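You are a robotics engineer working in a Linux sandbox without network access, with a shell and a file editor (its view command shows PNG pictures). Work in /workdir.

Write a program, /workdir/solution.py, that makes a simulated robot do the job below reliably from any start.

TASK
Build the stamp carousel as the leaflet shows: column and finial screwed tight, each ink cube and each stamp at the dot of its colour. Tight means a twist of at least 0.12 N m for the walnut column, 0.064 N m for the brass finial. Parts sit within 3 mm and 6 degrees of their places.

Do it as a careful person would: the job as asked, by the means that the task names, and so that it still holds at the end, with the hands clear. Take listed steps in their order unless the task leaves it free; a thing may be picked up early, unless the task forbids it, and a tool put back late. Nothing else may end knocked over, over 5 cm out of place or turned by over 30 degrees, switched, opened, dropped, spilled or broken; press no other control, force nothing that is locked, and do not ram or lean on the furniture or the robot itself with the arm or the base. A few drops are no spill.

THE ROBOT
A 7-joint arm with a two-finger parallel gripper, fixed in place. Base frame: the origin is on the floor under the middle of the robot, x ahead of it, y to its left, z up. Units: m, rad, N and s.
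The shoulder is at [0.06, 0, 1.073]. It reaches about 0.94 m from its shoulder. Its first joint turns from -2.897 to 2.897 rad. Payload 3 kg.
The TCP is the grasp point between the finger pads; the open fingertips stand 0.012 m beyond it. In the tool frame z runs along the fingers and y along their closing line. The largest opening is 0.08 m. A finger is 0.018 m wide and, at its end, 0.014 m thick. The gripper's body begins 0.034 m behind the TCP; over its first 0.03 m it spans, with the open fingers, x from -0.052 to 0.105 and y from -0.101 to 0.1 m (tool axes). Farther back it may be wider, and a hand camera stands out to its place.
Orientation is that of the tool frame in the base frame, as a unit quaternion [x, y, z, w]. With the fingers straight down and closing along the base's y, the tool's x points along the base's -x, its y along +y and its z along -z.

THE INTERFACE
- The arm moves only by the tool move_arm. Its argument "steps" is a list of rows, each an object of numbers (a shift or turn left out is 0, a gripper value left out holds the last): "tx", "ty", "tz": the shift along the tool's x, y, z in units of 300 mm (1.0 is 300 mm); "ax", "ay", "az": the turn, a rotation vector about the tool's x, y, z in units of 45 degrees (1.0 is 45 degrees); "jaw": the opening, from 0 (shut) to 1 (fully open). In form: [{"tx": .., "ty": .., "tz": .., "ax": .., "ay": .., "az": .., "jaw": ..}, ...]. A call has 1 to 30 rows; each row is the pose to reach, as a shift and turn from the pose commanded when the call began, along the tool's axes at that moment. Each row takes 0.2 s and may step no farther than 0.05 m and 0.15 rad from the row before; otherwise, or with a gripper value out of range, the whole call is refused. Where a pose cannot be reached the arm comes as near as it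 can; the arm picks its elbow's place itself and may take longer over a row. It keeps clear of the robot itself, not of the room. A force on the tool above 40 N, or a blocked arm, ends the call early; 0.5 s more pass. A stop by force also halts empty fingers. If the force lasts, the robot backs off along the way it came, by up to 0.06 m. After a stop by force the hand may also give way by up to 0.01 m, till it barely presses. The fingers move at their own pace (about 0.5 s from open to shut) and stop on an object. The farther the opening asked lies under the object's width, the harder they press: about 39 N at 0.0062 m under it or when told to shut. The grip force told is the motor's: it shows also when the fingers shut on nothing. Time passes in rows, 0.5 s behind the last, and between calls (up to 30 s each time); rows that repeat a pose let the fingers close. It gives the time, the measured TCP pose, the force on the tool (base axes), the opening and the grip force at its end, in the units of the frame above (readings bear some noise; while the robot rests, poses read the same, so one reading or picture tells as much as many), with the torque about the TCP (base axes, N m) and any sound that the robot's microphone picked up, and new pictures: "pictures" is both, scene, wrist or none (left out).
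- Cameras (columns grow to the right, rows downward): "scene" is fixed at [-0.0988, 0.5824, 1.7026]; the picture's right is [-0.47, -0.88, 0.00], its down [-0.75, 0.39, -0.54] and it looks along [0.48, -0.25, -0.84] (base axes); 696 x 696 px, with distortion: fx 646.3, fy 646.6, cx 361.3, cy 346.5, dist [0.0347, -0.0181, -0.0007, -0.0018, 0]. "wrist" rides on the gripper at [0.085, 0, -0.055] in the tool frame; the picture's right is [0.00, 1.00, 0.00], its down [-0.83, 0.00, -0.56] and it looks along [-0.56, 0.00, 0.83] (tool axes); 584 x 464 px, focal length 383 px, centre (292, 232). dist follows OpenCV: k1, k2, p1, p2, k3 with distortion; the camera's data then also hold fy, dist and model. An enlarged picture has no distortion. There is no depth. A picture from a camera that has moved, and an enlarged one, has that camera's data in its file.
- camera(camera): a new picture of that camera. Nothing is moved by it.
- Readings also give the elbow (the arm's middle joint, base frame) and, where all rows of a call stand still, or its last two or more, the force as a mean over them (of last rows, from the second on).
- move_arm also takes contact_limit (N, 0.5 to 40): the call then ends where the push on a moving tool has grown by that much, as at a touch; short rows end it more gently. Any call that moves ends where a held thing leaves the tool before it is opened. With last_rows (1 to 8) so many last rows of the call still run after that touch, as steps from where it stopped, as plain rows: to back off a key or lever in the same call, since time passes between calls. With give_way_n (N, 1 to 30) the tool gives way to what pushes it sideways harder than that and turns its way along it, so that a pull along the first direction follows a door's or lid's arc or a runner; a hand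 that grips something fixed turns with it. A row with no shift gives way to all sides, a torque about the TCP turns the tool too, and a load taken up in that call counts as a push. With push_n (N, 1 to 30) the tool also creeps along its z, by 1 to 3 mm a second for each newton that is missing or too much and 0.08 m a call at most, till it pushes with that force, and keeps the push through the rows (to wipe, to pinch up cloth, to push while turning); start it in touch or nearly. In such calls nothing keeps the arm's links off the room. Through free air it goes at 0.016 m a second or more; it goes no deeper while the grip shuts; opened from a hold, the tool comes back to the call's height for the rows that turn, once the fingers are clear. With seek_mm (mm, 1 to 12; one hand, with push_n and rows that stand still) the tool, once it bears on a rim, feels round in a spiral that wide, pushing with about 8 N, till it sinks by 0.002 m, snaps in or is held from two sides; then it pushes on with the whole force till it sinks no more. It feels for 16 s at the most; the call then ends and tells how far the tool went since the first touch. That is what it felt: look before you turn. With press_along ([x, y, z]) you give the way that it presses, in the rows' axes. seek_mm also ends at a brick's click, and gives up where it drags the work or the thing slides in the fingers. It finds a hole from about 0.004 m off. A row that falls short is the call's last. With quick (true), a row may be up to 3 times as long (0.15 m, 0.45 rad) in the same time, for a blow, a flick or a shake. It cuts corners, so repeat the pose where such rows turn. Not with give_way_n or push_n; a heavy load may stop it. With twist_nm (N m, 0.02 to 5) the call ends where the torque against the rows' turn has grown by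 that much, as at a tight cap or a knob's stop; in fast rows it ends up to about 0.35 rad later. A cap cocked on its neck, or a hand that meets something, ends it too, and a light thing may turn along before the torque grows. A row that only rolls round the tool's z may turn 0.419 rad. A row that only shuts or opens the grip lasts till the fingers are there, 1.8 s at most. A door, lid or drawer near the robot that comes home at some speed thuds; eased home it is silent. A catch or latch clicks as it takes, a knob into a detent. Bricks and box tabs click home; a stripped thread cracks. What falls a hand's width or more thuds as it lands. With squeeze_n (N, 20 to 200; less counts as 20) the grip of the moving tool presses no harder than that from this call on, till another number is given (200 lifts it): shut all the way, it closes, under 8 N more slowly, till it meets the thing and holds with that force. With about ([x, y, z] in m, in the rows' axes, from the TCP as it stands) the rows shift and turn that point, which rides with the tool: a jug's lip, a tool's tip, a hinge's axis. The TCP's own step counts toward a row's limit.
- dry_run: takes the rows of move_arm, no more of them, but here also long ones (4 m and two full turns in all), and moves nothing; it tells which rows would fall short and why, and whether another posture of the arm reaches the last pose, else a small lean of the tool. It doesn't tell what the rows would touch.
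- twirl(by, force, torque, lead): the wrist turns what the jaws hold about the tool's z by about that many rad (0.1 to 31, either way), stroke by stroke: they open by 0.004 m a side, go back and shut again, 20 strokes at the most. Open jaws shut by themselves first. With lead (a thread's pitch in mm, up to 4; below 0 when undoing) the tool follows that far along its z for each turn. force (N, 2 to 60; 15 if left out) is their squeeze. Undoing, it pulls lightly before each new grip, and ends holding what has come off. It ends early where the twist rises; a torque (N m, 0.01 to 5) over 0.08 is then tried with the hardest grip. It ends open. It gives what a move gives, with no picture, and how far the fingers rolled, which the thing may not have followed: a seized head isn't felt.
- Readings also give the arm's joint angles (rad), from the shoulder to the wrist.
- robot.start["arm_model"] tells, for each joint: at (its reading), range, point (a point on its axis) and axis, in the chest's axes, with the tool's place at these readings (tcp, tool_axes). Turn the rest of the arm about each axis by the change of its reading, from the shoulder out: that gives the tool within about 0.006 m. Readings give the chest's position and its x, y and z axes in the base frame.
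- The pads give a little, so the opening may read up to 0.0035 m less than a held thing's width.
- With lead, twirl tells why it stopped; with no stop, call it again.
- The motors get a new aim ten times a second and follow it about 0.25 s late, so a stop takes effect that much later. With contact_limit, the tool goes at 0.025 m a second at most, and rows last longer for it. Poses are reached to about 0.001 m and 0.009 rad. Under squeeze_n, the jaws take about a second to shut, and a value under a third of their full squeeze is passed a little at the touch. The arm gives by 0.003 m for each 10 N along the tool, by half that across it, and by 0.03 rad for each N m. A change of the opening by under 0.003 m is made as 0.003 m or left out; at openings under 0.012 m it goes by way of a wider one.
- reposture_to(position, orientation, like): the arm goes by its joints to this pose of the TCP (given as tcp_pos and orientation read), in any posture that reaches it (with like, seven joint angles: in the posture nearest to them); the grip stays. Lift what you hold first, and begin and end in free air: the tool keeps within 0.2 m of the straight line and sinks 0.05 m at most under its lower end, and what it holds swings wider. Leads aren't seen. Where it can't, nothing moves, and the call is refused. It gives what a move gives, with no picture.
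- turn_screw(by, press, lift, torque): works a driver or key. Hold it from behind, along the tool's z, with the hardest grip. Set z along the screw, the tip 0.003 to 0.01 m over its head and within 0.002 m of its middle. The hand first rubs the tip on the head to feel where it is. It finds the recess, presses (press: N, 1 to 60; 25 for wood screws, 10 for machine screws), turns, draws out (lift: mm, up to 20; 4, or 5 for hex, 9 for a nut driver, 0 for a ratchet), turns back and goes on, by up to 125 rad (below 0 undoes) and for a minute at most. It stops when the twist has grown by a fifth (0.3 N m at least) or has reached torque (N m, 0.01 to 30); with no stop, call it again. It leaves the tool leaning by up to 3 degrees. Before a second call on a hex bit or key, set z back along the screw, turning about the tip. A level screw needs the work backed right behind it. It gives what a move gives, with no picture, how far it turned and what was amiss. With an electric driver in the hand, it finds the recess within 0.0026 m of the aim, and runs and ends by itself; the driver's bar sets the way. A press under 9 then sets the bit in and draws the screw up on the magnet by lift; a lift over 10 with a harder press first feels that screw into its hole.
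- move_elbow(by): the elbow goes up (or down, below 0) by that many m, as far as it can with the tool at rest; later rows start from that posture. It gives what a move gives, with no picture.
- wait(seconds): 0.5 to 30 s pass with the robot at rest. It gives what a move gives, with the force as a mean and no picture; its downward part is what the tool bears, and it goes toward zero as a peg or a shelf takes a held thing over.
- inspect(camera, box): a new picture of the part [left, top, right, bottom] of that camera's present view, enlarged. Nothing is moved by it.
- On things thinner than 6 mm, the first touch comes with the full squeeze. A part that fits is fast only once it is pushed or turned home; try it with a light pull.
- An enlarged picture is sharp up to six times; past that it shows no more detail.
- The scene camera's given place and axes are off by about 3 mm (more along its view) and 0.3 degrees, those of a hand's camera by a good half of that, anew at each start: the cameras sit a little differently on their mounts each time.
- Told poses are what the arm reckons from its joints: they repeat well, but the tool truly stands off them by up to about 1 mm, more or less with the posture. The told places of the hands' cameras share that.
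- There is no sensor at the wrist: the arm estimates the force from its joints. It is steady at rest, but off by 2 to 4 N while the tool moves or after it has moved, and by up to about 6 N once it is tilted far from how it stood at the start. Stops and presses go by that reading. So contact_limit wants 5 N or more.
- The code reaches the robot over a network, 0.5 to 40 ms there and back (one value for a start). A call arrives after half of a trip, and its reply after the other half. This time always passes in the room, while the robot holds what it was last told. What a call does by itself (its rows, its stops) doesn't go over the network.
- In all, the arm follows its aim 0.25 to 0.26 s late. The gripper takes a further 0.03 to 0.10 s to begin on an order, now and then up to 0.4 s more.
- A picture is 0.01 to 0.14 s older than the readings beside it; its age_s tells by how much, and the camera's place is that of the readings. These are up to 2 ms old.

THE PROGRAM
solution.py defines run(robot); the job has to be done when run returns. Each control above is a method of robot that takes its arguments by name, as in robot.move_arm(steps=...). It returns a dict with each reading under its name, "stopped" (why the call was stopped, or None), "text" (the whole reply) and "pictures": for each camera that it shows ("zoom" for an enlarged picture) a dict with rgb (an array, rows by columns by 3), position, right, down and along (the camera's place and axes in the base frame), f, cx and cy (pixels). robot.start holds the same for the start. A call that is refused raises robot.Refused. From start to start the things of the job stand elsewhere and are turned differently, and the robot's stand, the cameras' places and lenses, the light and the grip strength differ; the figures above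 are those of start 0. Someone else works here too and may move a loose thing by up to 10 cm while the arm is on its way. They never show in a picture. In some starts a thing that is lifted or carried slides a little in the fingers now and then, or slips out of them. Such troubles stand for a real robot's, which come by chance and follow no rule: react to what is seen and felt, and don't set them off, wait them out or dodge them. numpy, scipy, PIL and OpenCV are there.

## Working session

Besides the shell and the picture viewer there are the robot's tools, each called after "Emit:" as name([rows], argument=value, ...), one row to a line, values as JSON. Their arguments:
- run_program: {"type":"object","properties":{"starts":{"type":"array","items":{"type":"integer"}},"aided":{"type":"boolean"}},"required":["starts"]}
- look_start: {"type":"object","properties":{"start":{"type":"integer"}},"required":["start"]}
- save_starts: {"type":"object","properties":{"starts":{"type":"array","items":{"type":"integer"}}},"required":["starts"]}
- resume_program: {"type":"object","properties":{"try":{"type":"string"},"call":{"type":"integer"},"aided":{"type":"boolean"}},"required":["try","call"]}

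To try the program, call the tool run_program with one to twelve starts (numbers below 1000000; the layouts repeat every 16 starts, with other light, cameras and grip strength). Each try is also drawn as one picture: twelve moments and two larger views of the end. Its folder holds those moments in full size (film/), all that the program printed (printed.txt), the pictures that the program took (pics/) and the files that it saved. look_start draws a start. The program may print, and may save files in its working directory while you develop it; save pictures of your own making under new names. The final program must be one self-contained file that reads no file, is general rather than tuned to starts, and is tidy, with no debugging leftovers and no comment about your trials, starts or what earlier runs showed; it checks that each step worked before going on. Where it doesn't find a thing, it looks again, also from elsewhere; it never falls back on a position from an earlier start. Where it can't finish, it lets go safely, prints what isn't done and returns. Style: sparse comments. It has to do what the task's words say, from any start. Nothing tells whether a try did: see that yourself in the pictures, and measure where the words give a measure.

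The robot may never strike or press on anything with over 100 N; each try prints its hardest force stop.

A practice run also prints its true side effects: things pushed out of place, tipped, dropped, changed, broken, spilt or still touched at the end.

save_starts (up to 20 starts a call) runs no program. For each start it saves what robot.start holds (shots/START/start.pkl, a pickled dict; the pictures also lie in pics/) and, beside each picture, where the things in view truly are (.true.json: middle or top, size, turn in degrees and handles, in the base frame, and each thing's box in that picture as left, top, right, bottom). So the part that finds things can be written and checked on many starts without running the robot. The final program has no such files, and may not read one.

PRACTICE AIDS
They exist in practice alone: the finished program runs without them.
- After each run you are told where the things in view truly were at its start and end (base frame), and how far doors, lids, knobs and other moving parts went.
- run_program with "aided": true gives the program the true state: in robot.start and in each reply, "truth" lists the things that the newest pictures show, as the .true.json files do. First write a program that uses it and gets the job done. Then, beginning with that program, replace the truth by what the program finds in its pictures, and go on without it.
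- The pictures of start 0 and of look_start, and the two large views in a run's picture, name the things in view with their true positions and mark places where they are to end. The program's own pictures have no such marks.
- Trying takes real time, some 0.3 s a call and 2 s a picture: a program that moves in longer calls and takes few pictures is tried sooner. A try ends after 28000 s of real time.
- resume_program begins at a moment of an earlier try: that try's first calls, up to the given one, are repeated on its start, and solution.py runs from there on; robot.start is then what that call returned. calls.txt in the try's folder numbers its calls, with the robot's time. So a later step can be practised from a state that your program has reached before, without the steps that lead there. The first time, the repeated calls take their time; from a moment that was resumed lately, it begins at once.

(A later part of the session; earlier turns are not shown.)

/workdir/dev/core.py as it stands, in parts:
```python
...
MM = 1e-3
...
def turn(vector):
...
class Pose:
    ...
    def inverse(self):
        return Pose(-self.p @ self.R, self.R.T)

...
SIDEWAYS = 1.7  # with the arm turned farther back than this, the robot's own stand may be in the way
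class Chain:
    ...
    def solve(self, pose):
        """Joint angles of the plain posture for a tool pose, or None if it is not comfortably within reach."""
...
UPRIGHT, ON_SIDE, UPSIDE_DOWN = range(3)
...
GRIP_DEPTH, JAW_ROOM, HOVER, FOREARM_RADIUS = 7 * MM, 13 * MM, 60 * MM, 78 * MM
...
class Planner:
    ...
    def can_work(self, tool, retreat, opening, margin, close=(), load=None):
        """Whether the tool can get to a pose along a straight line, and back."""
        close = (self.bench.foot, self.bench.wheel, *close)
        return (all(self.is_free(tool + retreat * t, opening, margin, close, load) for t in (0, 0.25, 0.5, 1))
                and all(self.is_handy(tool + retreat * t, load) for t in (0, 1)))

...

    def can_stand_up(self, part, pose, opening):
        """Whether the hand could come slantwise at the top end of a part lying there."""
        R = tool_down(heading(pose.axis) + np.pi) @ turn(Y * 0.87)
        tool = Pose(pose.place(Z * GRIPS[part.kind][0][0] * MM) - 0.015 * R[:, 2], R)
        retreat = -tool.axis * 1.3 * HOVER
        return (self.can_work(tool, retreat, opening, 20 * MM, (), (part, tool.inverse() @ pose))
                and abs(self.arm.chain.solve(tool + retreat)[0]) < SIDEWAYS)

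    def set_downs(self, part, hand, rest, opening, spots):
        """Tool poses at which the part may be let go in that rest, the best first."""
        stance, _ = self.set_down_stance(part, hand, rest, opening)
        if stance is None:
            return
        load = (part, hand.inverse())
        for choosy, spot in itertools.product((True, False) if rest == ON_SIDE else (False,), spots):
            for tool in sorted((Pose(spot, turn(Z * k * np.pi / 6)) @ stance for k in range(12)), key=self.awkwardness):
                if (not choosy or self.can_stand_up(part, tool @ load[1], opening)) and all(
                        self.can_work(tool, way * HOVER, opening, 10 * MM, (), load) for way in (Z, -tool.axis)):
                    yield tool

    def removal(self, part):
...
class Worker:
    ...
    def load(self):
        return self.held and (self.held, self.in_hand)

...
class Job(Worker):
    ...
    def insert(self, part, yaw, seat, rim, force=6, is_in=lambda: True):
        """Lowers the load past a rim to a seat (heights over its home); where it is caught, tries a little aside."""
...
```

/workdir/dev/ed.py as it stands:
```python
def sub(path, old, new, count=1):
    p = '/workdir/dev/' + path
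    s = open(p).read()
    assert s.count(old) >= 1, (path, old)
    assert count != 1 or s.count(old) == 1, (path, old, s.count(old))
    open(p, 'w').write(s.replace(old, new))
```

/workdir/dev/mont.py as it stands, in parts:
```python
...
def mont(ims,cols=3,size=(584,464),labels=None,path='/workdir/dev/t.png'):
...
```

View /workdir/runs/046_start94126/film.png

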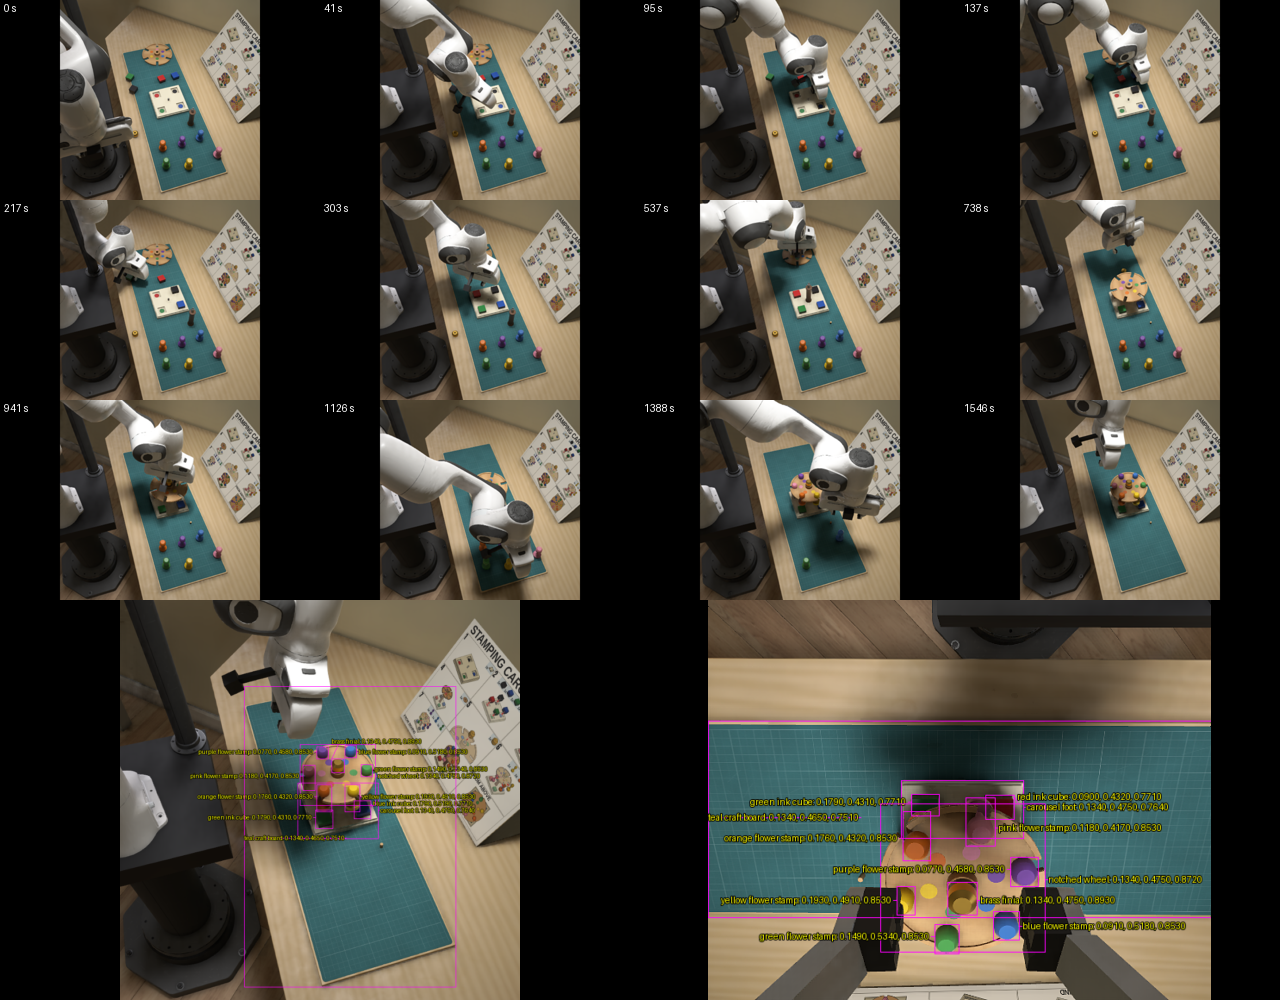

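View /workdir/runs/046_start95135/film.png

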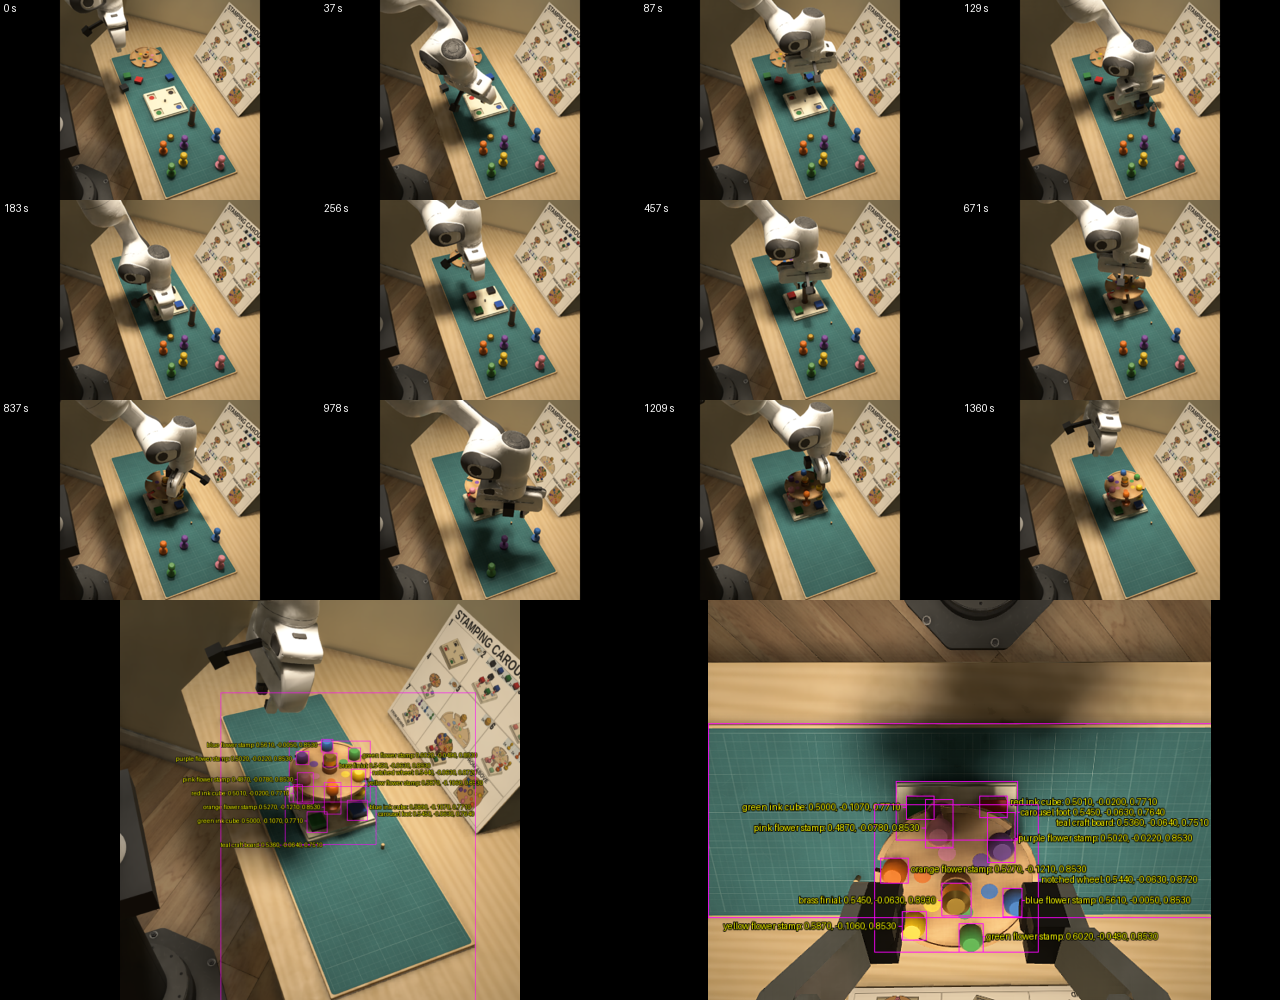

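```bash
cd /workdir; sed -n 455,560p runs/046_start94126/calls.txt | paste - - - - | column -t | cut -c1-170; ls runs/046_start94126/pics | grep png | tr '\n' ' '; grep -l "blocked" runs/*/printed.txt runs/*/log.txt 2>/dev/null; grep -h "blocked" runs/*/printed.txt runs/*/log.txt | cut -c1-260
```

```text
000_scene.png 000_wrist.png 002_zoom.png 003_zoom.png 008_wrist.png 011_wrist.png 015_wrist.png 016_zoom.png 022_wrist.png 026_wrist.png 031_wrist.png 036_wrist.png 040_wrist.png 045_wrist.png 049_wrist.png 050_zoom.png 059_zoom.png 064_zoom.png 079_zoom.png 080_wrist.png 088_zoom.png 101_wrist.png 106_wrist.png 113_zoom.png 118_zoom.png 134_zoom.png 135_wrist.png 139_zoom.png 148_zoom.png 164_wrist.png 168_wrist.png 177_zoom.png 181_zoom.png 194_zoom.png 195_wrist.png 202_zoom.png 212_wrist.png 216_wrist.png 223_zoom.png 227_zoom.png 243_zoom.png 244_wrist.png 258_wrist.png 263_wrist.png 268_wrist.png 272_wrist.png 279_zoom.png 283_zoom.png 296_zoom.png 297_wrist.png 348_wrist.png 352_wrist.png 358_zoom.png 363_zoom.png 386_wrist.png 389_wrist.png 392_wrist.png 399_zoom.png 403_zoom.png 426_wrist.png 429_wrist.png 432_wrist.png 438_zoom.png 442_zoom.png 456_zoom.png 466_wrist.png 470_wrist.png 477_zoom.png 481_zoom.png 499_zoom.png 513_zoom.png 519_zoom.png 536_zoom.png 551_zoom.png 555_zoom.png 571_zoom.png 591_wrist.png 594_wrist.png 597_wrist.png 603_zoom.png 608_zoom.png 624_zoom.png 625_wrist.png 689_wrist.png 693_wrist.png 700_zoom.png 704_zoom.png 720_zoom.png 721_wrist.png 739_wrist.png 743_wrist.png 751_zoom.png 755_zoom.png 767_zoom.png 768_wrist.png 785_wrist.png 789_wrist.png 797_zoom.png 801_zoom.png 814_zoom.png 815_wrist.png 829_wrist.png 833_wrist.png 839_zoom.png 845_zoom.png 861_zoom.png 862_wrist.png 879_wrist.png 885_wrist.png 892_zoom.png 896_zoom.png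 913_zoom.png 914_wrist.png 929_wrist.png 933_wrist.png 939_zoom.png 944_zoom.png 960_zoom.png 961_wrist.png 976_wrist.png 981_wrist.png 987_wrist.png 991_wrist.png 997_wrist.png runs/011_start9/printed.txt
runs/022_start5004/printed.txt
runs/046_start94126/printed.txt
runs/011_start9/log.txt
runs/015_start3/log.txt
runs/022_start5004/log.txt
Trying again: the arm was blocked (arm near the robot's body); the commanded pose is now the measured one
Trying again: stopped in row 1: the arm was blocked (arm near the robot's body); the commanded pose is now the measured one
Trying again: stopped in row 1: the arm was blocked (arm near the robot's body); the commanded pose is now the measured one
Trying again: stopped in row 1: the arm was blocked (arm near the robot's body); the commanded pose is now the measured one
Trying again: stopped in row 1: the arm was blocked (arm near the robot's body); the commanded pose is now the measured one
Trying again: stopped in row 1: the arm was blocked (arm near the robot's body); the commanded pose is now the measured one
Trying again: stopped in row 1: the arm was blocked (arm near the robot's body); the commanded pose is now the measured one
Trying again: stopped in row 1: the arm was blocked (arm near the robot's body); the commanded pose is now the measured one
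Trying again: stopped in row 1: the arm was blocked (arm near the robot's body); the commanded pose is now the measured one
<run_path>.Trouble: stopped in row 1: the arm was blocked (arm near the robot's body); the commanded pose is now the measured one
Mishap: stopped in row 1: the arm was blocked (arm near the robot's body); the commanded pose is now the measured one
Mishap: stopped in row 1: the arm was blocked (arm near the robot's body); the commanded pose is now the measured one
Mishap: stopped in row 2: the arm was blocked (arm near the robot's body); the commanded pose is now the measured one
1060 1280.9     reposture_to [-175.9  537.7 1012.8] F [-0.6, -0.2, -1.1] q [-0.7 -0.4  2.7  1.7 -0.1  1.4 -0.4] op 0.0583 ['the forearm leant on something, up to 6 N', "stopped: the arm was blocked (arm near the robot's body); the commanded pose is now the mea
1060 1280.9 TROUBLE the arm was blocked (arm near the robot's body); the commanded pose is now the measured one
1062 1283.3     move_arm [-175.9  537.7 1012.8] F [-0.5, -0.1, -0.5] q [-0.7 -0.4  2.7  1.7 -0.1  1.4 -0.4] op 0.0713 ["joints allow a turn about the tool's z of: [0.0, -3.142]", "stopped in row 1: the arm was blocked (arm near the robot's body); the commanded
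1064 1284.0     move_arm [-175.9  537.7 1012.8] F [-0.6, -0.1, -0.4] q [-0.7 -0.4  2.7  1.7 -0.1  1.4 -0.4] op 0.0713 ["joints allow a turn about the tool's z of: [0.0, -3.142]", "stopped in row 1: the arm was blocked (arm near the robot's body); the commanded
1064 1284.0 TROUBLE stopped in row 1: the arm was blocked (arm near the robot's body); the commanded pose is now the measured one
1066 1285.5     move_arm [-175.9  537.7 1012.8] F [-0.6, -0.1, -0.4] q [-0.7 -0.4  2.7  1.7 -0.1  1.4 -0.4] op 0.08 ["joints allow a turn about the tool's z of: [0.0, -3.142]", "stopped in row 1: the arm was blocked (arm near the robot's body); the commanded p
1068 1286.2     move_arm [-175.9  537.7 1012.8] F [-0.5, -0.1, -0.5] q [-0.7 -0.4  2.7  1.7 -0.1  1.4 -0.4] op 0.08 ["joints allow a turn about the tool's z of: [0.0, -3.142]", "stopped in row 1: the arm was blocked (arm near the robot's body); the commanded p
1068 1286.2 TROUBLE stopped in row 1: the arm was blocked (arm near the robot's body); the commanded pose is now the measured one
1070 1287.7     move_arm [-175.9  537.7 1012.8] F [-0.5, -0.1, -0.5] q [-0.7 -0.4  2.7  1.7 -0.1  1.4 -0.4] op 0.08 ["joints allow a turn about the tool's z of: [0.0, -3.142]", "stopped in row 1: the arm was blocked (arm near the robot's body); the commanded p
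1072 1288.4     move_arm [-176.   537.7 1012.8] F [-0.5, -0.1, -0.5] q [-0.7 -0.4  2.7  1.7 -0.1  1.4 -0.4] op 0.08 ["joints allow a turn about the tool's z of: [0.0, -3.142]", "stopped in row 1: the arm was blocked (arm near the robot's body); the commanded p
1072 1288.4 TROUBLE stopped in row 1: the arm was blocked (arm near the robot's body); the commanded pose is now the measured one
1074 1289.9     move_arm [-175.9  537.7 1012.8] F [-0.6, -0.1, -0.5] q [-0.7 -0.4  2.7  1.7 -0.1  1.4 -0.4] op 0.08 ["joints allow a turn about the tool's z of: [0.0, -3.142]", "stopped in row 1: the arm was blocked (arm near the robot's body); the commanded p
1076 1290.6     move_arm [-176.   537.7 1012.8] F [-0.5, 0.0, -0.5] q [-0.7 -0.4  2.7  1.7 -0.1  1.4 -0.4] op 0.08 ["joints allow a turn about the tool's z of: [0.0, -3.142]", "stopped in row 1: the arm was blocked (arm near the robot's body); the commanded po
1076 1290.6 TROUBLE stopped in row 1: the arm was blocked (arm near the robot's body); the commanded pose is now the measured one
1078 1292.1     move_arm [-175.9  537.7 1012.8] F [-0.5, 0.0, -0.5] q [-0.7 -0.4  2.7  1.7 -0.1  1.4 -0.4] op 0.08 ["joints allow a turn about the tool's z of: [0.0, -3.142]", "stopped in row 1: the arm was blocked (arm near the robot's body); the commanded po
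1080 1292.8     move_arm [-176.   537.7 1012.8] F [-0.4, -0.1, -0.5] q [-0.7 -0.4  2.7  1.7 -0.1  1.4 -0.4] op 0.08 ["joints allow a turn about the tool's z of: [0.0, -3.142]", "stopped in row 1: the arm was blocked (arm near the robot's body); the commanded p
1080 1292.8 TROUBLE stopped in row 1: the arm was blocked (arm near the robot's body); the commanded pose is now the measured one
1082 1294.3     move_arm [-175.9  537.7 1012.8] F [-0.4, -0.1, -0.5] q [-0.7 -0.4  2.7  1.7 -0.1  1.4 -0.4] op 0.08 ["joints allow a turn about the tool's z of: [0.0, -3.142]", "stopped in row 1: the arm was blocked (arm near the robot's body); the commanded p
1084 1295.0     move_arm [-175.9  537.7 1012.8] F [-0.5, 0.0, -0.5] q [-0.7 -0.4  2.7  1.7 -0.1  1.4 -0.4] op 0.08 ["joints allow a turn about the tool's z of: [0.0, -3.142]", "stopped in row 1: the arm was blocked (arm near the robot's body); the commanded po
1084 1295.0 TROUBLE stopped in row 1: the arm was blocked (arm near the robot's body); the commanded pose is now the measured one
1086 1296.5     move_arm [-175.9  537.7 1012.8] F [-0.5, 0.1, -0.5] q [-0.7 -0.4  2.7  1.7 -0.1  1.4 -0.4] op 0.08 ["joints allow a turn about the tool's z of: [0.0, -3.142]", "stopped in row 1: the arm was blocked (arm near the robot's body); the commanded po
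1088 1297.2     move_arm [-175.9  537.7 1012.8] F [-0.5, 0.1, -0.4] q [-0.7 -0.4  2.7  1.7 -0.1  1.4 -0.4] op 0.08 ["joints allow a turn about the tool's z of: [0.0, -3.142]", "stopped in row 1: the arm was blocked (arm near the robot's body); the commanded po
1088 1297.2 TROUBLE stopped in row 1: the arm was blocked (arm near the robot's body); the commanded pose is now the measured one
1090 1298.7     move_arm [-175.9  537.7 1012.8] F [-0.5, 0.0, -0.5] q [-0.7 -0.4  2.7  1.7 -0.1  1.4 -0.4] op 0.08 ["joints allow a turn about the tool's z of: [0.0, -3.142]", "stopped in row 1: the arm was blocked (arm near the robot's body); the commanded po
1092 1299.4     move_arm [-175.9  537.7 1012.8] F [-0.5, 0.0, -0.4] q [-0.7 -0.4  2.7  1.7 -0.1  1.4 -0.4] op 0.08 ["joints allow a turn about the tool's z of: [0.0, -3.142]", "stopped in row 1: the arm was blocked (arm near the robot's body); the commanded po
1092 1299.4 TROUBLE stopped in row 1: the arm was blocked (arm near the robot's body); the commanded pose is now the measured one
1094 1300.9     move_arm [-175.9  537.7 1012.8] F [-0.5, 0.0, -0.5] q [-0.7 -0.4  2.7  1.7 -0.1  1.4 -0.4] op 0.08 ["joints allow a turn about the tool's z of: [0.0, -3.142]", "stopped in row 1: the arm was blocked (arm near the robot's body); the commanded po
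1095 1301.5     move_arm [-175.9  537.7 1012.8] F [-0.4, 0.0, -0.4] q [-0.7 -0.4  2.7  1.7 -0.1  1.4 -0.4] op 0.08 ["joints allow a turn about the tool's z of: [0.0, -3.142]", "stopped in row 1: the arm was blocked (arm near the robot's body); the commanded po
1095 1301.5 TROUBLE stopped in row 1: the arm was blocked (arm near the robot's body); the commanded pose is now the measured one
<run_path>.Trouble: stopped in row 1: the arm was blocked (arm near the robot's body); the commanded pose is now the measured one
 565 1174.6     move_arm [453.4 531.8 809.5] F [-1.2, 0.5, -1.8] op 0.0226 ['the forearm leant on something, up to 46 N', 'hardest press of base, trunk or arm so far: 46 N', 'stopped in row 8: the arm was blocked (forearm on something outside)'] q [ 1.8  1.1 -
   5    2.2     move_arm [ -82.1  402.4 1028.1] F [-0.7, -0.2, 0.1] op 0.0801 ["stopped in row 1: the arm was blocked (arm near the robot's body)"] q [ 1.5 -0.3  0.4  2.5  0.2  0.9  1.8]
   5    2.2 TROUBLE stopped in row 1: the arm was blocked (arm near the robot's body); the commanded pose is now the measured one
  10    4.4     move_arm [ -82.1  402.4 1028. ] F [-0.4, 0.5, 0.2] op 0.0801 ["stopped in row 1: the arm was blocked (arm near the robot's body)"] q [ 1.5 -0.3  0.4  2.5  0.2  0.9  1.8]
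  10    4.4 TROUBLE stopped in row 1: the arm was blocked (arm near the robot's body); the commanded pose is now the measured onebash: column: command not found
```

View /workdir/runs/046_start94126/film/07_738s.png

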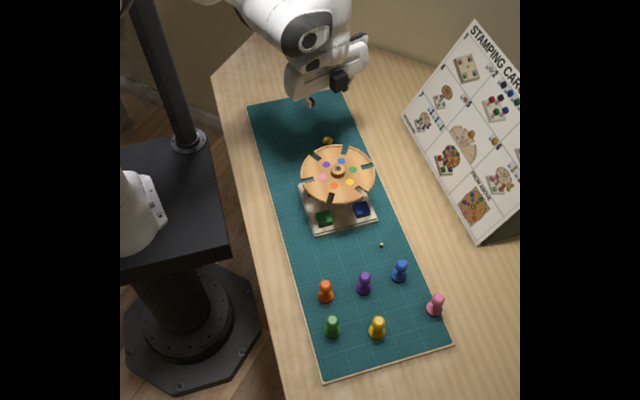

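```bash
cd /workdir; sed -n 470,550p runs/046_start94126/calls.txt | paste - - - - ; cat runs/046_start94126/pics/571_zoom.json | head -c 600
```

```text
470 744.2 s move_arm	471 744.2 s inspect	472 745.1 s dry_run	473 746.2 s move_arm
474 746.2 s dry_run	475 747.6 s move_arm	476 750.5 s move_arm	477 751.9 s move_arm
478 753.2 s move_arm	479 754.5 s move_arm	480 755.8 s move_arm	481 757.0 s move_arm
482 758.7 s move_arm	483 759.0 s dry_run	484 759.1 s dry_run	485 760.0 s move_arm
486 763.3 s move_arm	487 764.9 s move_arm	488 764.9 s inspect	489 765.0 s dry_run
490 766.4 s move_arm	491 768.6 s move_arm	492 769.7 s move_arm	493 771.5 s move_arm
494 772.6 s move_arm	495 775.6 s move_arm	496 779.2 s reposture_to	497 779.2 s dry_run
498 779.3 s dry_run	499 782.2 s move_arm	500 785.1 s move_arm	501 786.7 s move_arm
502 786.7 s inspect	503 786.8 s dry_run	504 789.7 s move_arm	505 792.5 s move_arm
506 792.5 s inspect	507 793.1 s dry_run	508 794.2 s move_arm	509 794.3 s dry_run
510 795.6 s move_arm	511 798.8 s move_arm	512 800.1 s move_arm	513 801.4 s move_arm
514 802.7 s move_arm	515 804.1 s move_arm	516 805.2 s move_arm	517 806.9 s move_arm
518 807.0 s dry_run	519 807.1 s dry_run	520 810.2 s move_arm	521 813.4 s move_arm
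522 813.4 s inspect	523 813.5 s dry_run	524 814.9 s move_arm	525 817.1 s move_arm
526 818.2 s move_arm	527 820.2 s move_arm	528 821.3 s move_arm	529 821.3 s dry_run
530 821.4 s dry_run	531 822.1 s move_arm	532 822.9 s move_arm	533 823.8 s move_arm
534 824.7 s move_arm	535 825.6 s move_arm	536 826.3 s move_arm	537 828.7 s reposture_to
538 828.7 s dry_run	539 829.4 s move_arm	540 832.1 s move_arm	541 832.1 s camera
542 832.2 s dry_run	543 834.8 s move_arm	544 834.8 s camera	545 834.8 s dry_run
546 837.4 s move_arm	547 837.4 s camera	548 841.1 s move_arm	549 841.1 s dry_run
550 841.2 s dry_run			
{"position": [-0.0432, 0.5439, 0.891], "right": [-0.5033, -0.8641, -0.0011], "down": [-0.8178, 0.4767, -0.3225], "along": [0.2792, -0.1613, -0.9466], "f": 835.3, "cx": 296.4, "cy": -41.6, "age_s": 0.114}
```

```bash
cd /workdir; cat > solution.py <<'E'
def run(robot):
    print(robot.start["text"])
    r = robot.camera(camera="scene")
E
```

```text
(no output)
```

Emit:
resume_program(try="046_start94126", call=532)

```text
start 94126: the program ran to its end; ended at 823 s after 1 calls; force stops 0; side effects: none; picture: runs/047_start94126/film.png
truly, at the start (base frame, m): carousel foot middle [0.134, 0.475, 0.764], turned 0.0 degrees; red ink cube middle [-0.001, 0.48, 0.759], turned 8.0 degrees; green ink cube middle [-0.056, 0.334, 0.759], turned 137.0 degrees; blue ink cube middle [-0.001, 0.55, 0.759], turned 8.0 degrees; black ink cube middle [0.023, 0.335, 0.759], turned 47.0 degrees; notched wheel middle [-0.178, 0.508, 0.759], turned -105.0 degrees; pink flower stamp middle [0.438, 0.586, 0.781], turned -159.0 degrees; orange flower stamp middle [0.349, 0.385, 0.781], turned 0.0 degrees; yellow flower stamp middle [0.449, 0.46, 0.781], turned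 0.0 degrees; green flower stamp middle [0.423, 0.378, 0.781], turned 144.0 degrees; blue flower stamp middle [0.349, 0.545, 0.781], turned 0.0 degrees; purple flower stamp middle [0.354, 0.465, 0.781], turned 0.0 degrees; walnut column middle [0.269, 0.535, 0.811], turned 0.0 degrees; brass finial middle [0.251, 0.291, 0.75], turned -124.0 degrees
truly, at the end (base frame, m): carousel foot middle [0.135, 0.475, 0.764], turned 0.0 degrees; red ink cube middle [0.091, 0.432, 0.771], turned 0.0 degrees; green ink cube middle [0.179, 0.431, 0.771], turned 89.0 degrees; blue ink cube middle [0.179, 0.519, 0.771], turned -90.0 degrees; black ink cube middle [0.091, 0.519, 0.771], turned 0.0 degrees; notched wheel middle [0.134, 0.476, 0.872], turned 0.0 degrees; pink flower stamp middle [0.438, 0.586, 0.781], turned -159.0 degrees; orange flower stamp middle [0.349, 0.385, 0.781], turned 0.0 degrees; yellow flower stamp middle [0.449, 0.46, 0.781], turned 0.0 degrees; green flower stamp middle [0.423, 0.378, 0.781], turned 144.0 degrees; blue flower stamp middle [0.349, 0.545, 0.781], turned 0.0 degrees; purple flower stamp middle [0.354, 0.465, 0.781], turned 0.0 degrees; walnut column middle [0.135, 0.475, 0.829], turned 59.0 degrees; brass finial middle [-0.046, 0.545, 0.759], turned -132.0 degrees; teal craft board middle [0.134, 0.465, 0.751], turned 0.0 degrees; leaflet middle [0.112, 0.825, 0.873], turned 2.0 degrees
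clock: 822.9
tcp_pos: [-0.0915, 0.5714, 0.825]
orientation: [0.864, -0.233, 0.431, 0.115]
contact_force: [-2.0, 0.6, -0.3]
torque: [-0.03, -0.23, 0.0]
opening: 0.0797
gripper_force: 0.1
joint angles: [2.051, 0.951, -0.072, 1.304, -0.436, 1.684, -0.494]
elbow: [-0.0761, 0.2729, 1.189]
joints allow a turn about the tool's z of: [0.0, -3.316]
chest position: [0.0, -0.0001, 1.0728]
chest axes: [[1.0, 0.0, 0.0], [0.0, 1.0, -0.0001], [0.0, 0.0001, 1.0]]
stops so far: 1
stopped in row 2: the arm was blocked (arm near the robot's body); the commanded pose is now the measured one
```

Emit:
resume_program(try="046_start94126", call=537)

```text
start 94126: the program ran to its end; ended at 829 s after 1 calls; force stops 0; side effects: none; picture: runs/048_start94126/film.png
truly, at the start (base frame, m): carousel foot middle [0.134, 0.475, 0.764], turned 0.0 degrees; red ink cube middle [-0.001, 0.48, 0.759], turned 8.0 degrees; green ink cube middle [-0.056, 0.334, 0.759], turned 137.0 degrees; blue ink cube middle [-0.001, 0.55, 0.759], turned 8.0 degrees; black ink cube middle [0.023, 0.335, 0.759], turned 47.0 degrees; notched wheel middle [-0.178, 0.508, 0.759], turned -105.0 degrees; pink flower stamp middle [0.438, 0.586, 0.781], turned -159.0 degrees; orange flower stamp middle [0.349, 0.385, 0.781], turned 0.0 degrees; yellow flower stamp middle [0.449, 0.46, 0.781], turned 0.0 degrees; green flower stamp middle [0.423, 0.378, 0.781], turned 144.0 degrees; blue flower stamp middle [0.349, 0.545, 0.781], turned 0.0 degrees; purple flower stamp middle [0.354, 0.465, 0.781], turned 0.0 degrees; walnut column middle [0.269, 0.535, 0.811], turned 0.0 degrees; brass finial middle [0.251, 0.291, 0.75], turned -124.0 degrees
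truly, at the end (base frame, m): carousel foot middle [0.135, 0.475, 0.764], turned 0.0 degrees; red ink cube middle [0.091, 0.432, 0.771], turned 0.0 degrees; green ink cube middle [0.179, 0.431, 0.771], turned 89.0 degrees; blue ink cube middle [0.179, 0.519, 0.771], turned -90.0 degrees; black ink cube middle [0.091, 0.519, 0.771], turned 0.0 degrees; notched wheel middle [0.134, 0.476, 0.872], turned 0.0 degrees; pink flower stamp middle [0.438, 0.586, 0.781], turned -159.0 degrees; orange flower stamp middle [0.349, 0.385, 0.781], turned 0.0 degrees; yellow flower stamp middle [0.449, 0.46, 0.781], turned 0.0 degrees; green flower stamp middle [0.423, 0.378, 0.781], turned 144.0 degrees; blue flower stamp middle [0.349, 0.545, 0.781], turned 0.0 degrees; purple flower stamp middle [0.354, 0.465, 0.781], turned 0.0 degrees; walnut column middle [0.135, 0.475, 0.829], turned 59.0 degrees; brass finial middle [-0.046, 0.545, 0.759], turned -132.0 degrees; teal craft board middle [0.134, 0.465, 0.751], turned 0.0 degrees; leaflet middle [0.112, 0.825, 0.873], turned 2.0 degrees
clock: 828.7
tcp_pos: [-0.0064, 0.5155, 1.0502]
orientation: [-0.569, 0.822, 0.001, -0.001]
contact_force: [-0.2, 0.6, 0.2]
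torque: [-0.26, 0.04, 0.0]
opening: 0.0797
gripper_force: 0.1
joint angles: [1.688, -0.059, 0.01, 2.197, 0.005, 1.004, 0.483]
elbow: [0.0519, 0.0629, 1.393]
chest position: [0.0001, -0.0004, 1.0728]
chest axes: [[1.0, -0.0001, 0.0], [0.0001, 1.0, 0.0001], [0.0, -0.0001, 1.0]]
stops so far: 3
```

Emit:
resume_program(try="046_start94126", call=528)

```text
start 94126: the program ran to its end; ended at 821 s after 1 calls; force stops 0; side effects: none; picture: runs/049_start94126/film.png
truly, at the start (base frame, m): carousel foot middle [0.134, 0.475, 0.764], turned 0.0 degrees; red ink cube middle [-0.001, 0.48, 0.759], turned 8.0 degrees; green ink cube middle [-0.056, 0.334, 0.759], turned 137.0 degrees; blue ink cube middle [-0.001, 0.55, 0.759], turned 8.0 degrees; black ink cube middle [0.023, 0.335, 0.759], turned 47.0 degrees; notched wheel middle [-0.178, 0.508, 0.759], turned -105.0 degrees; pink flower stamp middle [0.438, 0.586, 0.781], turned -159.0 degrees; orange flower stamp middle [0.349, 0.385, 0.781], turned 0.0 degrees; yellow flower stamp middle [0.449, 0.46, 0.781], turned 0.0 degrees; green flower stamp middle [0.423, 0.378, 0.781], turned 144.0 degrees; blue flower stamp middle [0.349, 0.545, 0.781], turned 0.0 degrees; purple flower stamp middle [0.354, 0.465, 0.781], turned 0.0 degrees; walnut column middle [0.269, 0.535, 0.811], turned 0.0 degrees; brass finial middle [0.251, 0.291, 0.75], turned -124.0 degrees
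truly, at the end (base frame, m): carousel foot middle [0.135, 0.475, 0.764], turned 0.0 degrees; red ink cube middle [0.091, 0.432, 0.771], turned 0.0 degrees; green ink cube middle [0.179, 0.431, 0.771], turned 89.0 degrees; blue ink cube middle [0.179, 0.519, 0.771], turned -90.0 degrees; black ink cube middle [0.091, 0.519, 0.771], turned 0.0 degrees; notched wheel middle [0.134, 0.476, 0.872], turned 0.0 degrees; pink flower stamp middle [0.438, 0.586, 0.781], turned -159.0 degrees; orange flower stamp middle [0.349, 0.385, 0.781], turned 0.0 degrees; yellow flower stamp middle [0.449, 0.46, 0.781], turned 0.0 degrees; green flower stamp middle [0.423, 0.378, 0.781], turned 144.0 degrees; blue flower stamp middle [0.349, 0.545, 0.781], turned 0.0 degrees; purple flower stamp middle [0.354, 0.465, 0.781], turned 0.0 degrees; walnut column middle [0.135, 0.475, 0.829], turned 59.0 degrees; brass finial middle [-0.046, 0.545, 0.759], turned -132.0 degrees; teal craft board middle [0.134, 0.465, 0.751], turned 0.0 degrees; leaflet middle [0.112, 0.825, 0.873], turned 2.0 degrees
clock: 821.3
tcp_pos: [-0.0916, 0.5713, 0.8054]
orientation: [0.864, -0.233, 0.431, 0.117]
contact_force: [-0.8, 1.0, -2.3]
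mean force: [-0.72, 0.95, -2.2]
torque: [-0.14, -0.23, -0.15]
opening: 0.0797
gripper_force: 0.0
joint angles: [2.053, 0.993, -0.075, 1.281, -0.429, 1.669, -0.489]
elbow: [-0.0779, 0.277, 1.177]
joints allow a turn about the tool's z of: [0.0, -3.316]
chest position: [0.0, -0.0002, 1.0728]
chest axes: [[1.0, 0.0, 0.0], [0.0, 1.0, 0.0], [0.0, 0.0, 1.0]]
```

```bash
cd /workdir; cp dev/final_v4.py solution.py; md5sum solution.py; ls runs | tail -4; ls runs/047*/pics
```

```text
7ea72ef8aa8dd61f919db43470b500ed  solution.py
046_start95135
047_start94126
048_start94126
049_start94126
584_scene.json
584_scene.png
```

View /workdir/runs/047_start94126/pics/584_scene.png

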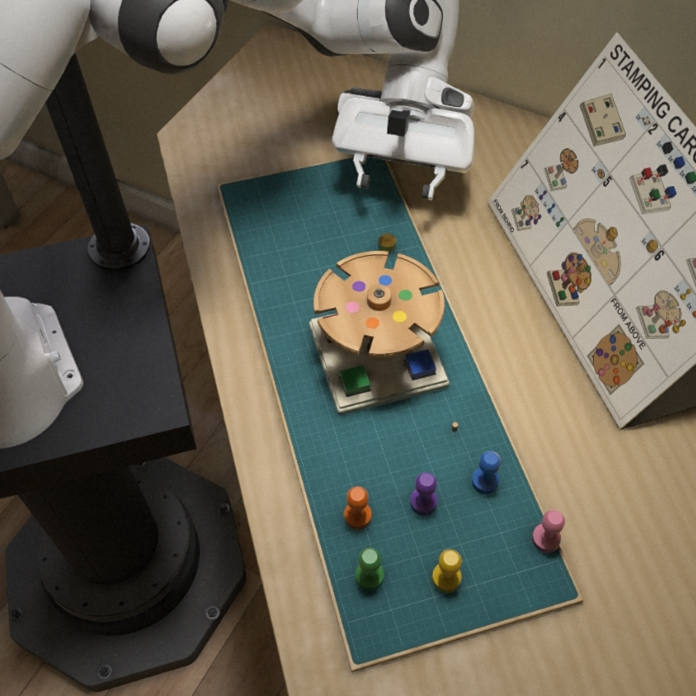

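```bash
cd /workdir; cat dev/t_mast.py; ls runs/*/mast.pk; cat runs/047_start94126/pics/584_scene.json
```

```text
from rp import *
import re,collections
D=pickle.load(open(sorted(glob.glob('/workdir/runs/*/mast.pk'))[-1],'rb'))
def cls(t):
    if 'fall short' not in t: return 'ok'
    return ('body' if 'body' in t else 'joint' if 'at its end' in t else 'other')+'/'+('noclear' if 'no clear' in t else 'another' if 'another posture' in t else '?')
print(collections.Counter((cls(d[3]),cls(d[4])) for d in D).most_common())
print(collections.Counter(re.sub(r'-?[0-9.]+','N',d[3]) for d in D).most_common())
ch=Chain(eval(open('start14.txt').read()))
def dists(p,R,q,m):
    tool=Pose(p,R); line=np.c_[np.tile(m,(40,1)),np.linspace(.74,1.5,40)]
    hand=distances(hand_boxes(.08),tool.local(line)).min()
    balls=norm(ch.forearm(q)[:,:2]-m,axis=1)
    pts=ch.forward(q)[1]
    return hand,balls[:7].min(),balls[7:14].min(),balls[14],norm(pts[3,:2]-m)
m=np.array([-.165,.16])
rows=[]
for p,R,q,one,many in D:
    d=dists(p,R,q,m); rows.append((min(d[0],min(d[1:4])-.06),cls(many),d,p,q,many))
rows.sort(key=lambda r:r[0])
np.set_printoptions(precision=2)
for i,r in enumerate(rows):
    if i<45 or r[1]!='ok': print(i,'%.3f'%r[0],r[1],np.round(np.array(r[2])*1e3),r[3],r[4],re.findall(r'row (\d+)',r[5])[:1],re.findall(r'(\d+) \(',r[5]),re.findall(r'short by (.*? rad)',r[5]))
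runs/041_start74126/mast.pk
{"position": [0.7604, 0.2728, 1.7021], "right": [0.2777, 0.9607, 0.0], "down": [0.7845, -0.2267, -0.5772], "along": [-0.5545, 0.1603, -0.8166], "f": 870.4, "cx": 361.3, "cy": 346.5, "fy": 870.8, "dist": [0.0347, -0.0181, -0.0007, -0.0018, 0], "model": "radial", "age_s": 0.115}
```

```bash
cd /workdir; ls runs/046_start91099/pics | grep png | head -40 | tr '\n' ' '; echo; sed -n 85,135p runs/046_start91099/calls.txt | paste - - - -
python3 - <<'E'
import cv2,glob,numpy as np
fs=sorted(glob.glob('/workdir/runs/046_start91099/pics/*.png'))
fs=[f for f in fs if 90<int(f.split('/')[-1][:3])<165][:12]
ims=[]
for f in fs:
    im=cv2.resize(cv2.imread(f),(390,310)); cv2.putText(im,f.split('/')[-1],(5,20),0,0.6,(0,255,255),2); ims.append(im)
while len(ims)%4: ims.append(ims[0]*0)
cv2.imwrite('/tmp/m/mont.jpg',np.vstack([np.hstack(ims[i:i+4]) for i in range(0,len(ims),4)]))
E
```

```text
000_scene.png 000_wrist.png 002_zoom.png 003_zoom.png 008_wrist.png 011_wrist.png 015_wrist.png 016_zoom.png 022_wrist.png 026_wrist.png 031_wrist.png 036_wrist.png 040_wrist.png 045_wrist.png 049_wrist.png 050_zoom.png 059_zoom.png 064_zoom.png 082_zoom.png 083_wrist.png 094_wrist.png 099_wrist.png 106_zoom.png 111_zoom.png 130_wrist.png 134_wrist.png 137_wrist.png 145_zoom.png 150_zoom.png 167_zoom.png 168_wrist.png 183_wrist.png 187_wrist.png 194_zoom.png 198_zoom.png 214_zoom.png 215_wrist.png 227_wrist.png 231_wrist.png 237_zoom.png 
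85 109.8 s dry_run	86 109.8 s dry_run	87 114.5 s move_arm	88 115.8 s move_arm
89 115.8 s inspect	90 115.9 s dry_run	91 118.8 s move_arm	92 121.5 s move_arm
93 121.5 s inspect	94 121.8 s dry_run	95 122.9 s move_arm	96 122.9 s dry_run
97 124.3 s move_arm	98 127.2 s move_arm	99 128.5 s move_arm	100 129.8 s move_arm
101 131.1 s move_arm	102 132.4 s move_arm	103 133.6 s move_arm	104 134.7 s move_arm
105 136.6 s move_arm	106 137.9 s move_arm	107 137.9 s dry_run	108 139.8 s move_arm
109 142.2 s move_arm	110 142.2 s camera	111 142.2 s dry_run	112 144.7 s move_arm
113 144.7 s camera	114 144.8 s dry_run	115 147.3 s move_arm	116 147.3 s camera
117 153.1 s move_arm	118 153.2 s dry_run	119 153.2 s dry_run	120 156.1 s move_arm
121 159.1 s move_arm	122 160.6 s move_arm	123 160.6 s inspect	124 160.6 s dry_run
125 163.6 s move_arm	126 166.3 s move_arm	127 166.3 s inspect	128 166.6 s dry_run
129 167.7 s move_arm	130 167.7 s dry_run	131 169.0 s move_arm	132 172.1 s move_arm
133 173.4 s move_arm	134 174.8 s move_arm	135 176.1 s move_arm	
```

View /tmp/m/mont.jpg

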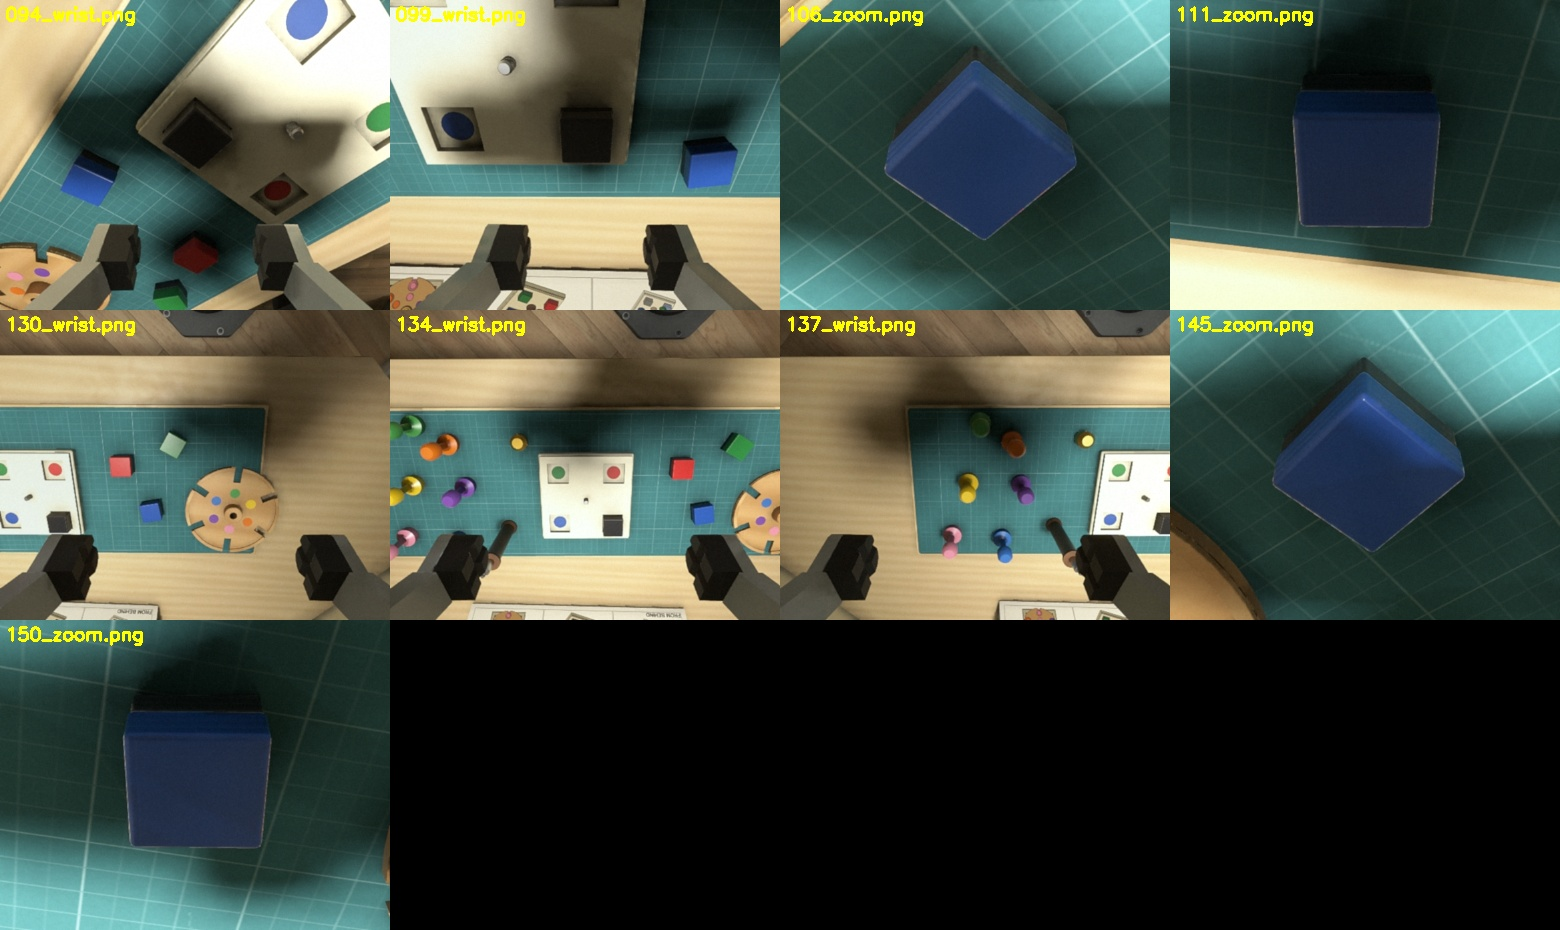

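```bash
cd /workdir; grep -l "leant" runs/*/log.txt; echo; ls -d runs/*/log.txt | cut -d/ -f2 | cut -c1-3 | uniq -c | tail -14 | tr '\n' ';'; cd dev; python3 - <<'E'
from ed import sub
sub('src/e_plan.py','''    def can_stand_up(self, part, pose, opening):
''','''    def is_ahead(self, tool):
        """Whether the arm can draw back from the pose without turning toward its stand."""
        q = self.arm.chain.solve(tool + -HOVER * tool.axis)
        return q is not None and abs(q[0]) < SIDEWAYS

    def can_stand_up(self, part, pose, opening):
''')
sub('src/e_plan.py','''        retreat = -tool.axis * 1.3 * HOVER
        return (self.can_work(tool, retreat, opening, 20 * MM, (), (part, tool.inverse() @ pose))
                and abs(self.arm.chain.solve(tool + retreat)[0]) < SIDEWAYS)
''','''        load = (part, tool.inverse() @ pose)
        return self.is_ahead(tool) and self.can_work(tool, -tool.axis * 1.3 * HOVER, opening, 20 * MM, (), load)
''')
sub('src/e_plan.py','''        for choosy, spot in itertools.product((True, False) if rest == ON_SIDE else (False,), spots):
            for tool in sorted((Pose(spot, turn(Z * k * np.pi / 6)) @ stance for k in range(12)), key=self.awkwardness):
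                if (not choosy or self.can_stand_up(part, tool @ load[1], opening)) and all(
                        self.can_work(tool, way * HOVER, opening, 10 * MM, (), load) for way in (Z, -tool.axis)):
                    yield tool
''','''        wishes = [self.is_ahead]
        if rest == ON_SIDE:
            wishes.insert(0, lambda tool: self.can_stand_up(part, tool @ load[1], opening))
        for kept, spot in itertools.product(range(len(wishes), -1, -1), spots):
            for tool in sorted((Pose(spot, turn(Z * k * np.pi / 6)) @ stance for k in range(12)), key=self.awkwardness):
                if all(wish(tool) for wish in wishes[:kept]) and all(
                        self.can_work(tool, way * HOVER, opening, 10 * MM, (), load) for way in (Z, -tool.axis)):
                    yield tool
''')
E
cd ..; dev/build.sh; awk 'length>120' dev/core.py | wc -l; diff dev/src_v4/e_plan.py dev/src/e_plan.py
```

```text
runs/011_start9/log.txt
runs/015_start3/log.txt

      4 015;      4 016;      4 017;      6 019;      8 020;      8 021;     12 022;      8 023;      2 026;      4 027;      1 030;      1 042;      1 043;      1 044;0
197a198,202
>     def is_ahead(self, tool):
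>         """Whether the arm can draw back from the pose without turning toward its stand."""
>         q = self.arm.chain.solve(tool + -HOVER * tool.axis)
>         return q is not None and abs(q[0]) < SIDEWAYS
> 
202,204c207,208
<         retreat = -tool.axis * 1.3 * HOVER
<         return (self.can_work(tool, retreat, opening, 20 * MM, (), (part, tool.inverse() @ pose))
<                 and abs(self.arm.chain.solve(tool + retreat)[0]) < SIDEWAYS)
---
>         load = (part, tool.inverse() @ pose)
>         return self.is_ahead(tool) and self.can_work(tool, -tool.axis * 1.3 * HOVER, opening, 20 * MM, (), load)
212c216,219
<         for choosy, spot in itertools.product((True, False) if rest == ON_SIDE else (False,), spots):
---
>         wishes = [self.is_ahead]
>         if rest == ON_SIDE:
>             wishes.insert(0, lambda tool: self.can_stand_up(part, tool @ load[1], opening))
>         for kept, spot in itertools.product(range(len(wishes), -1, -1), spots):
214c221
<                 if (not choosy or self.can_stand_up(part, tool @ load[1], opening)) and all(
---
>                 if all(wish(tool) for wish in wishes[:kept]) and all(
```

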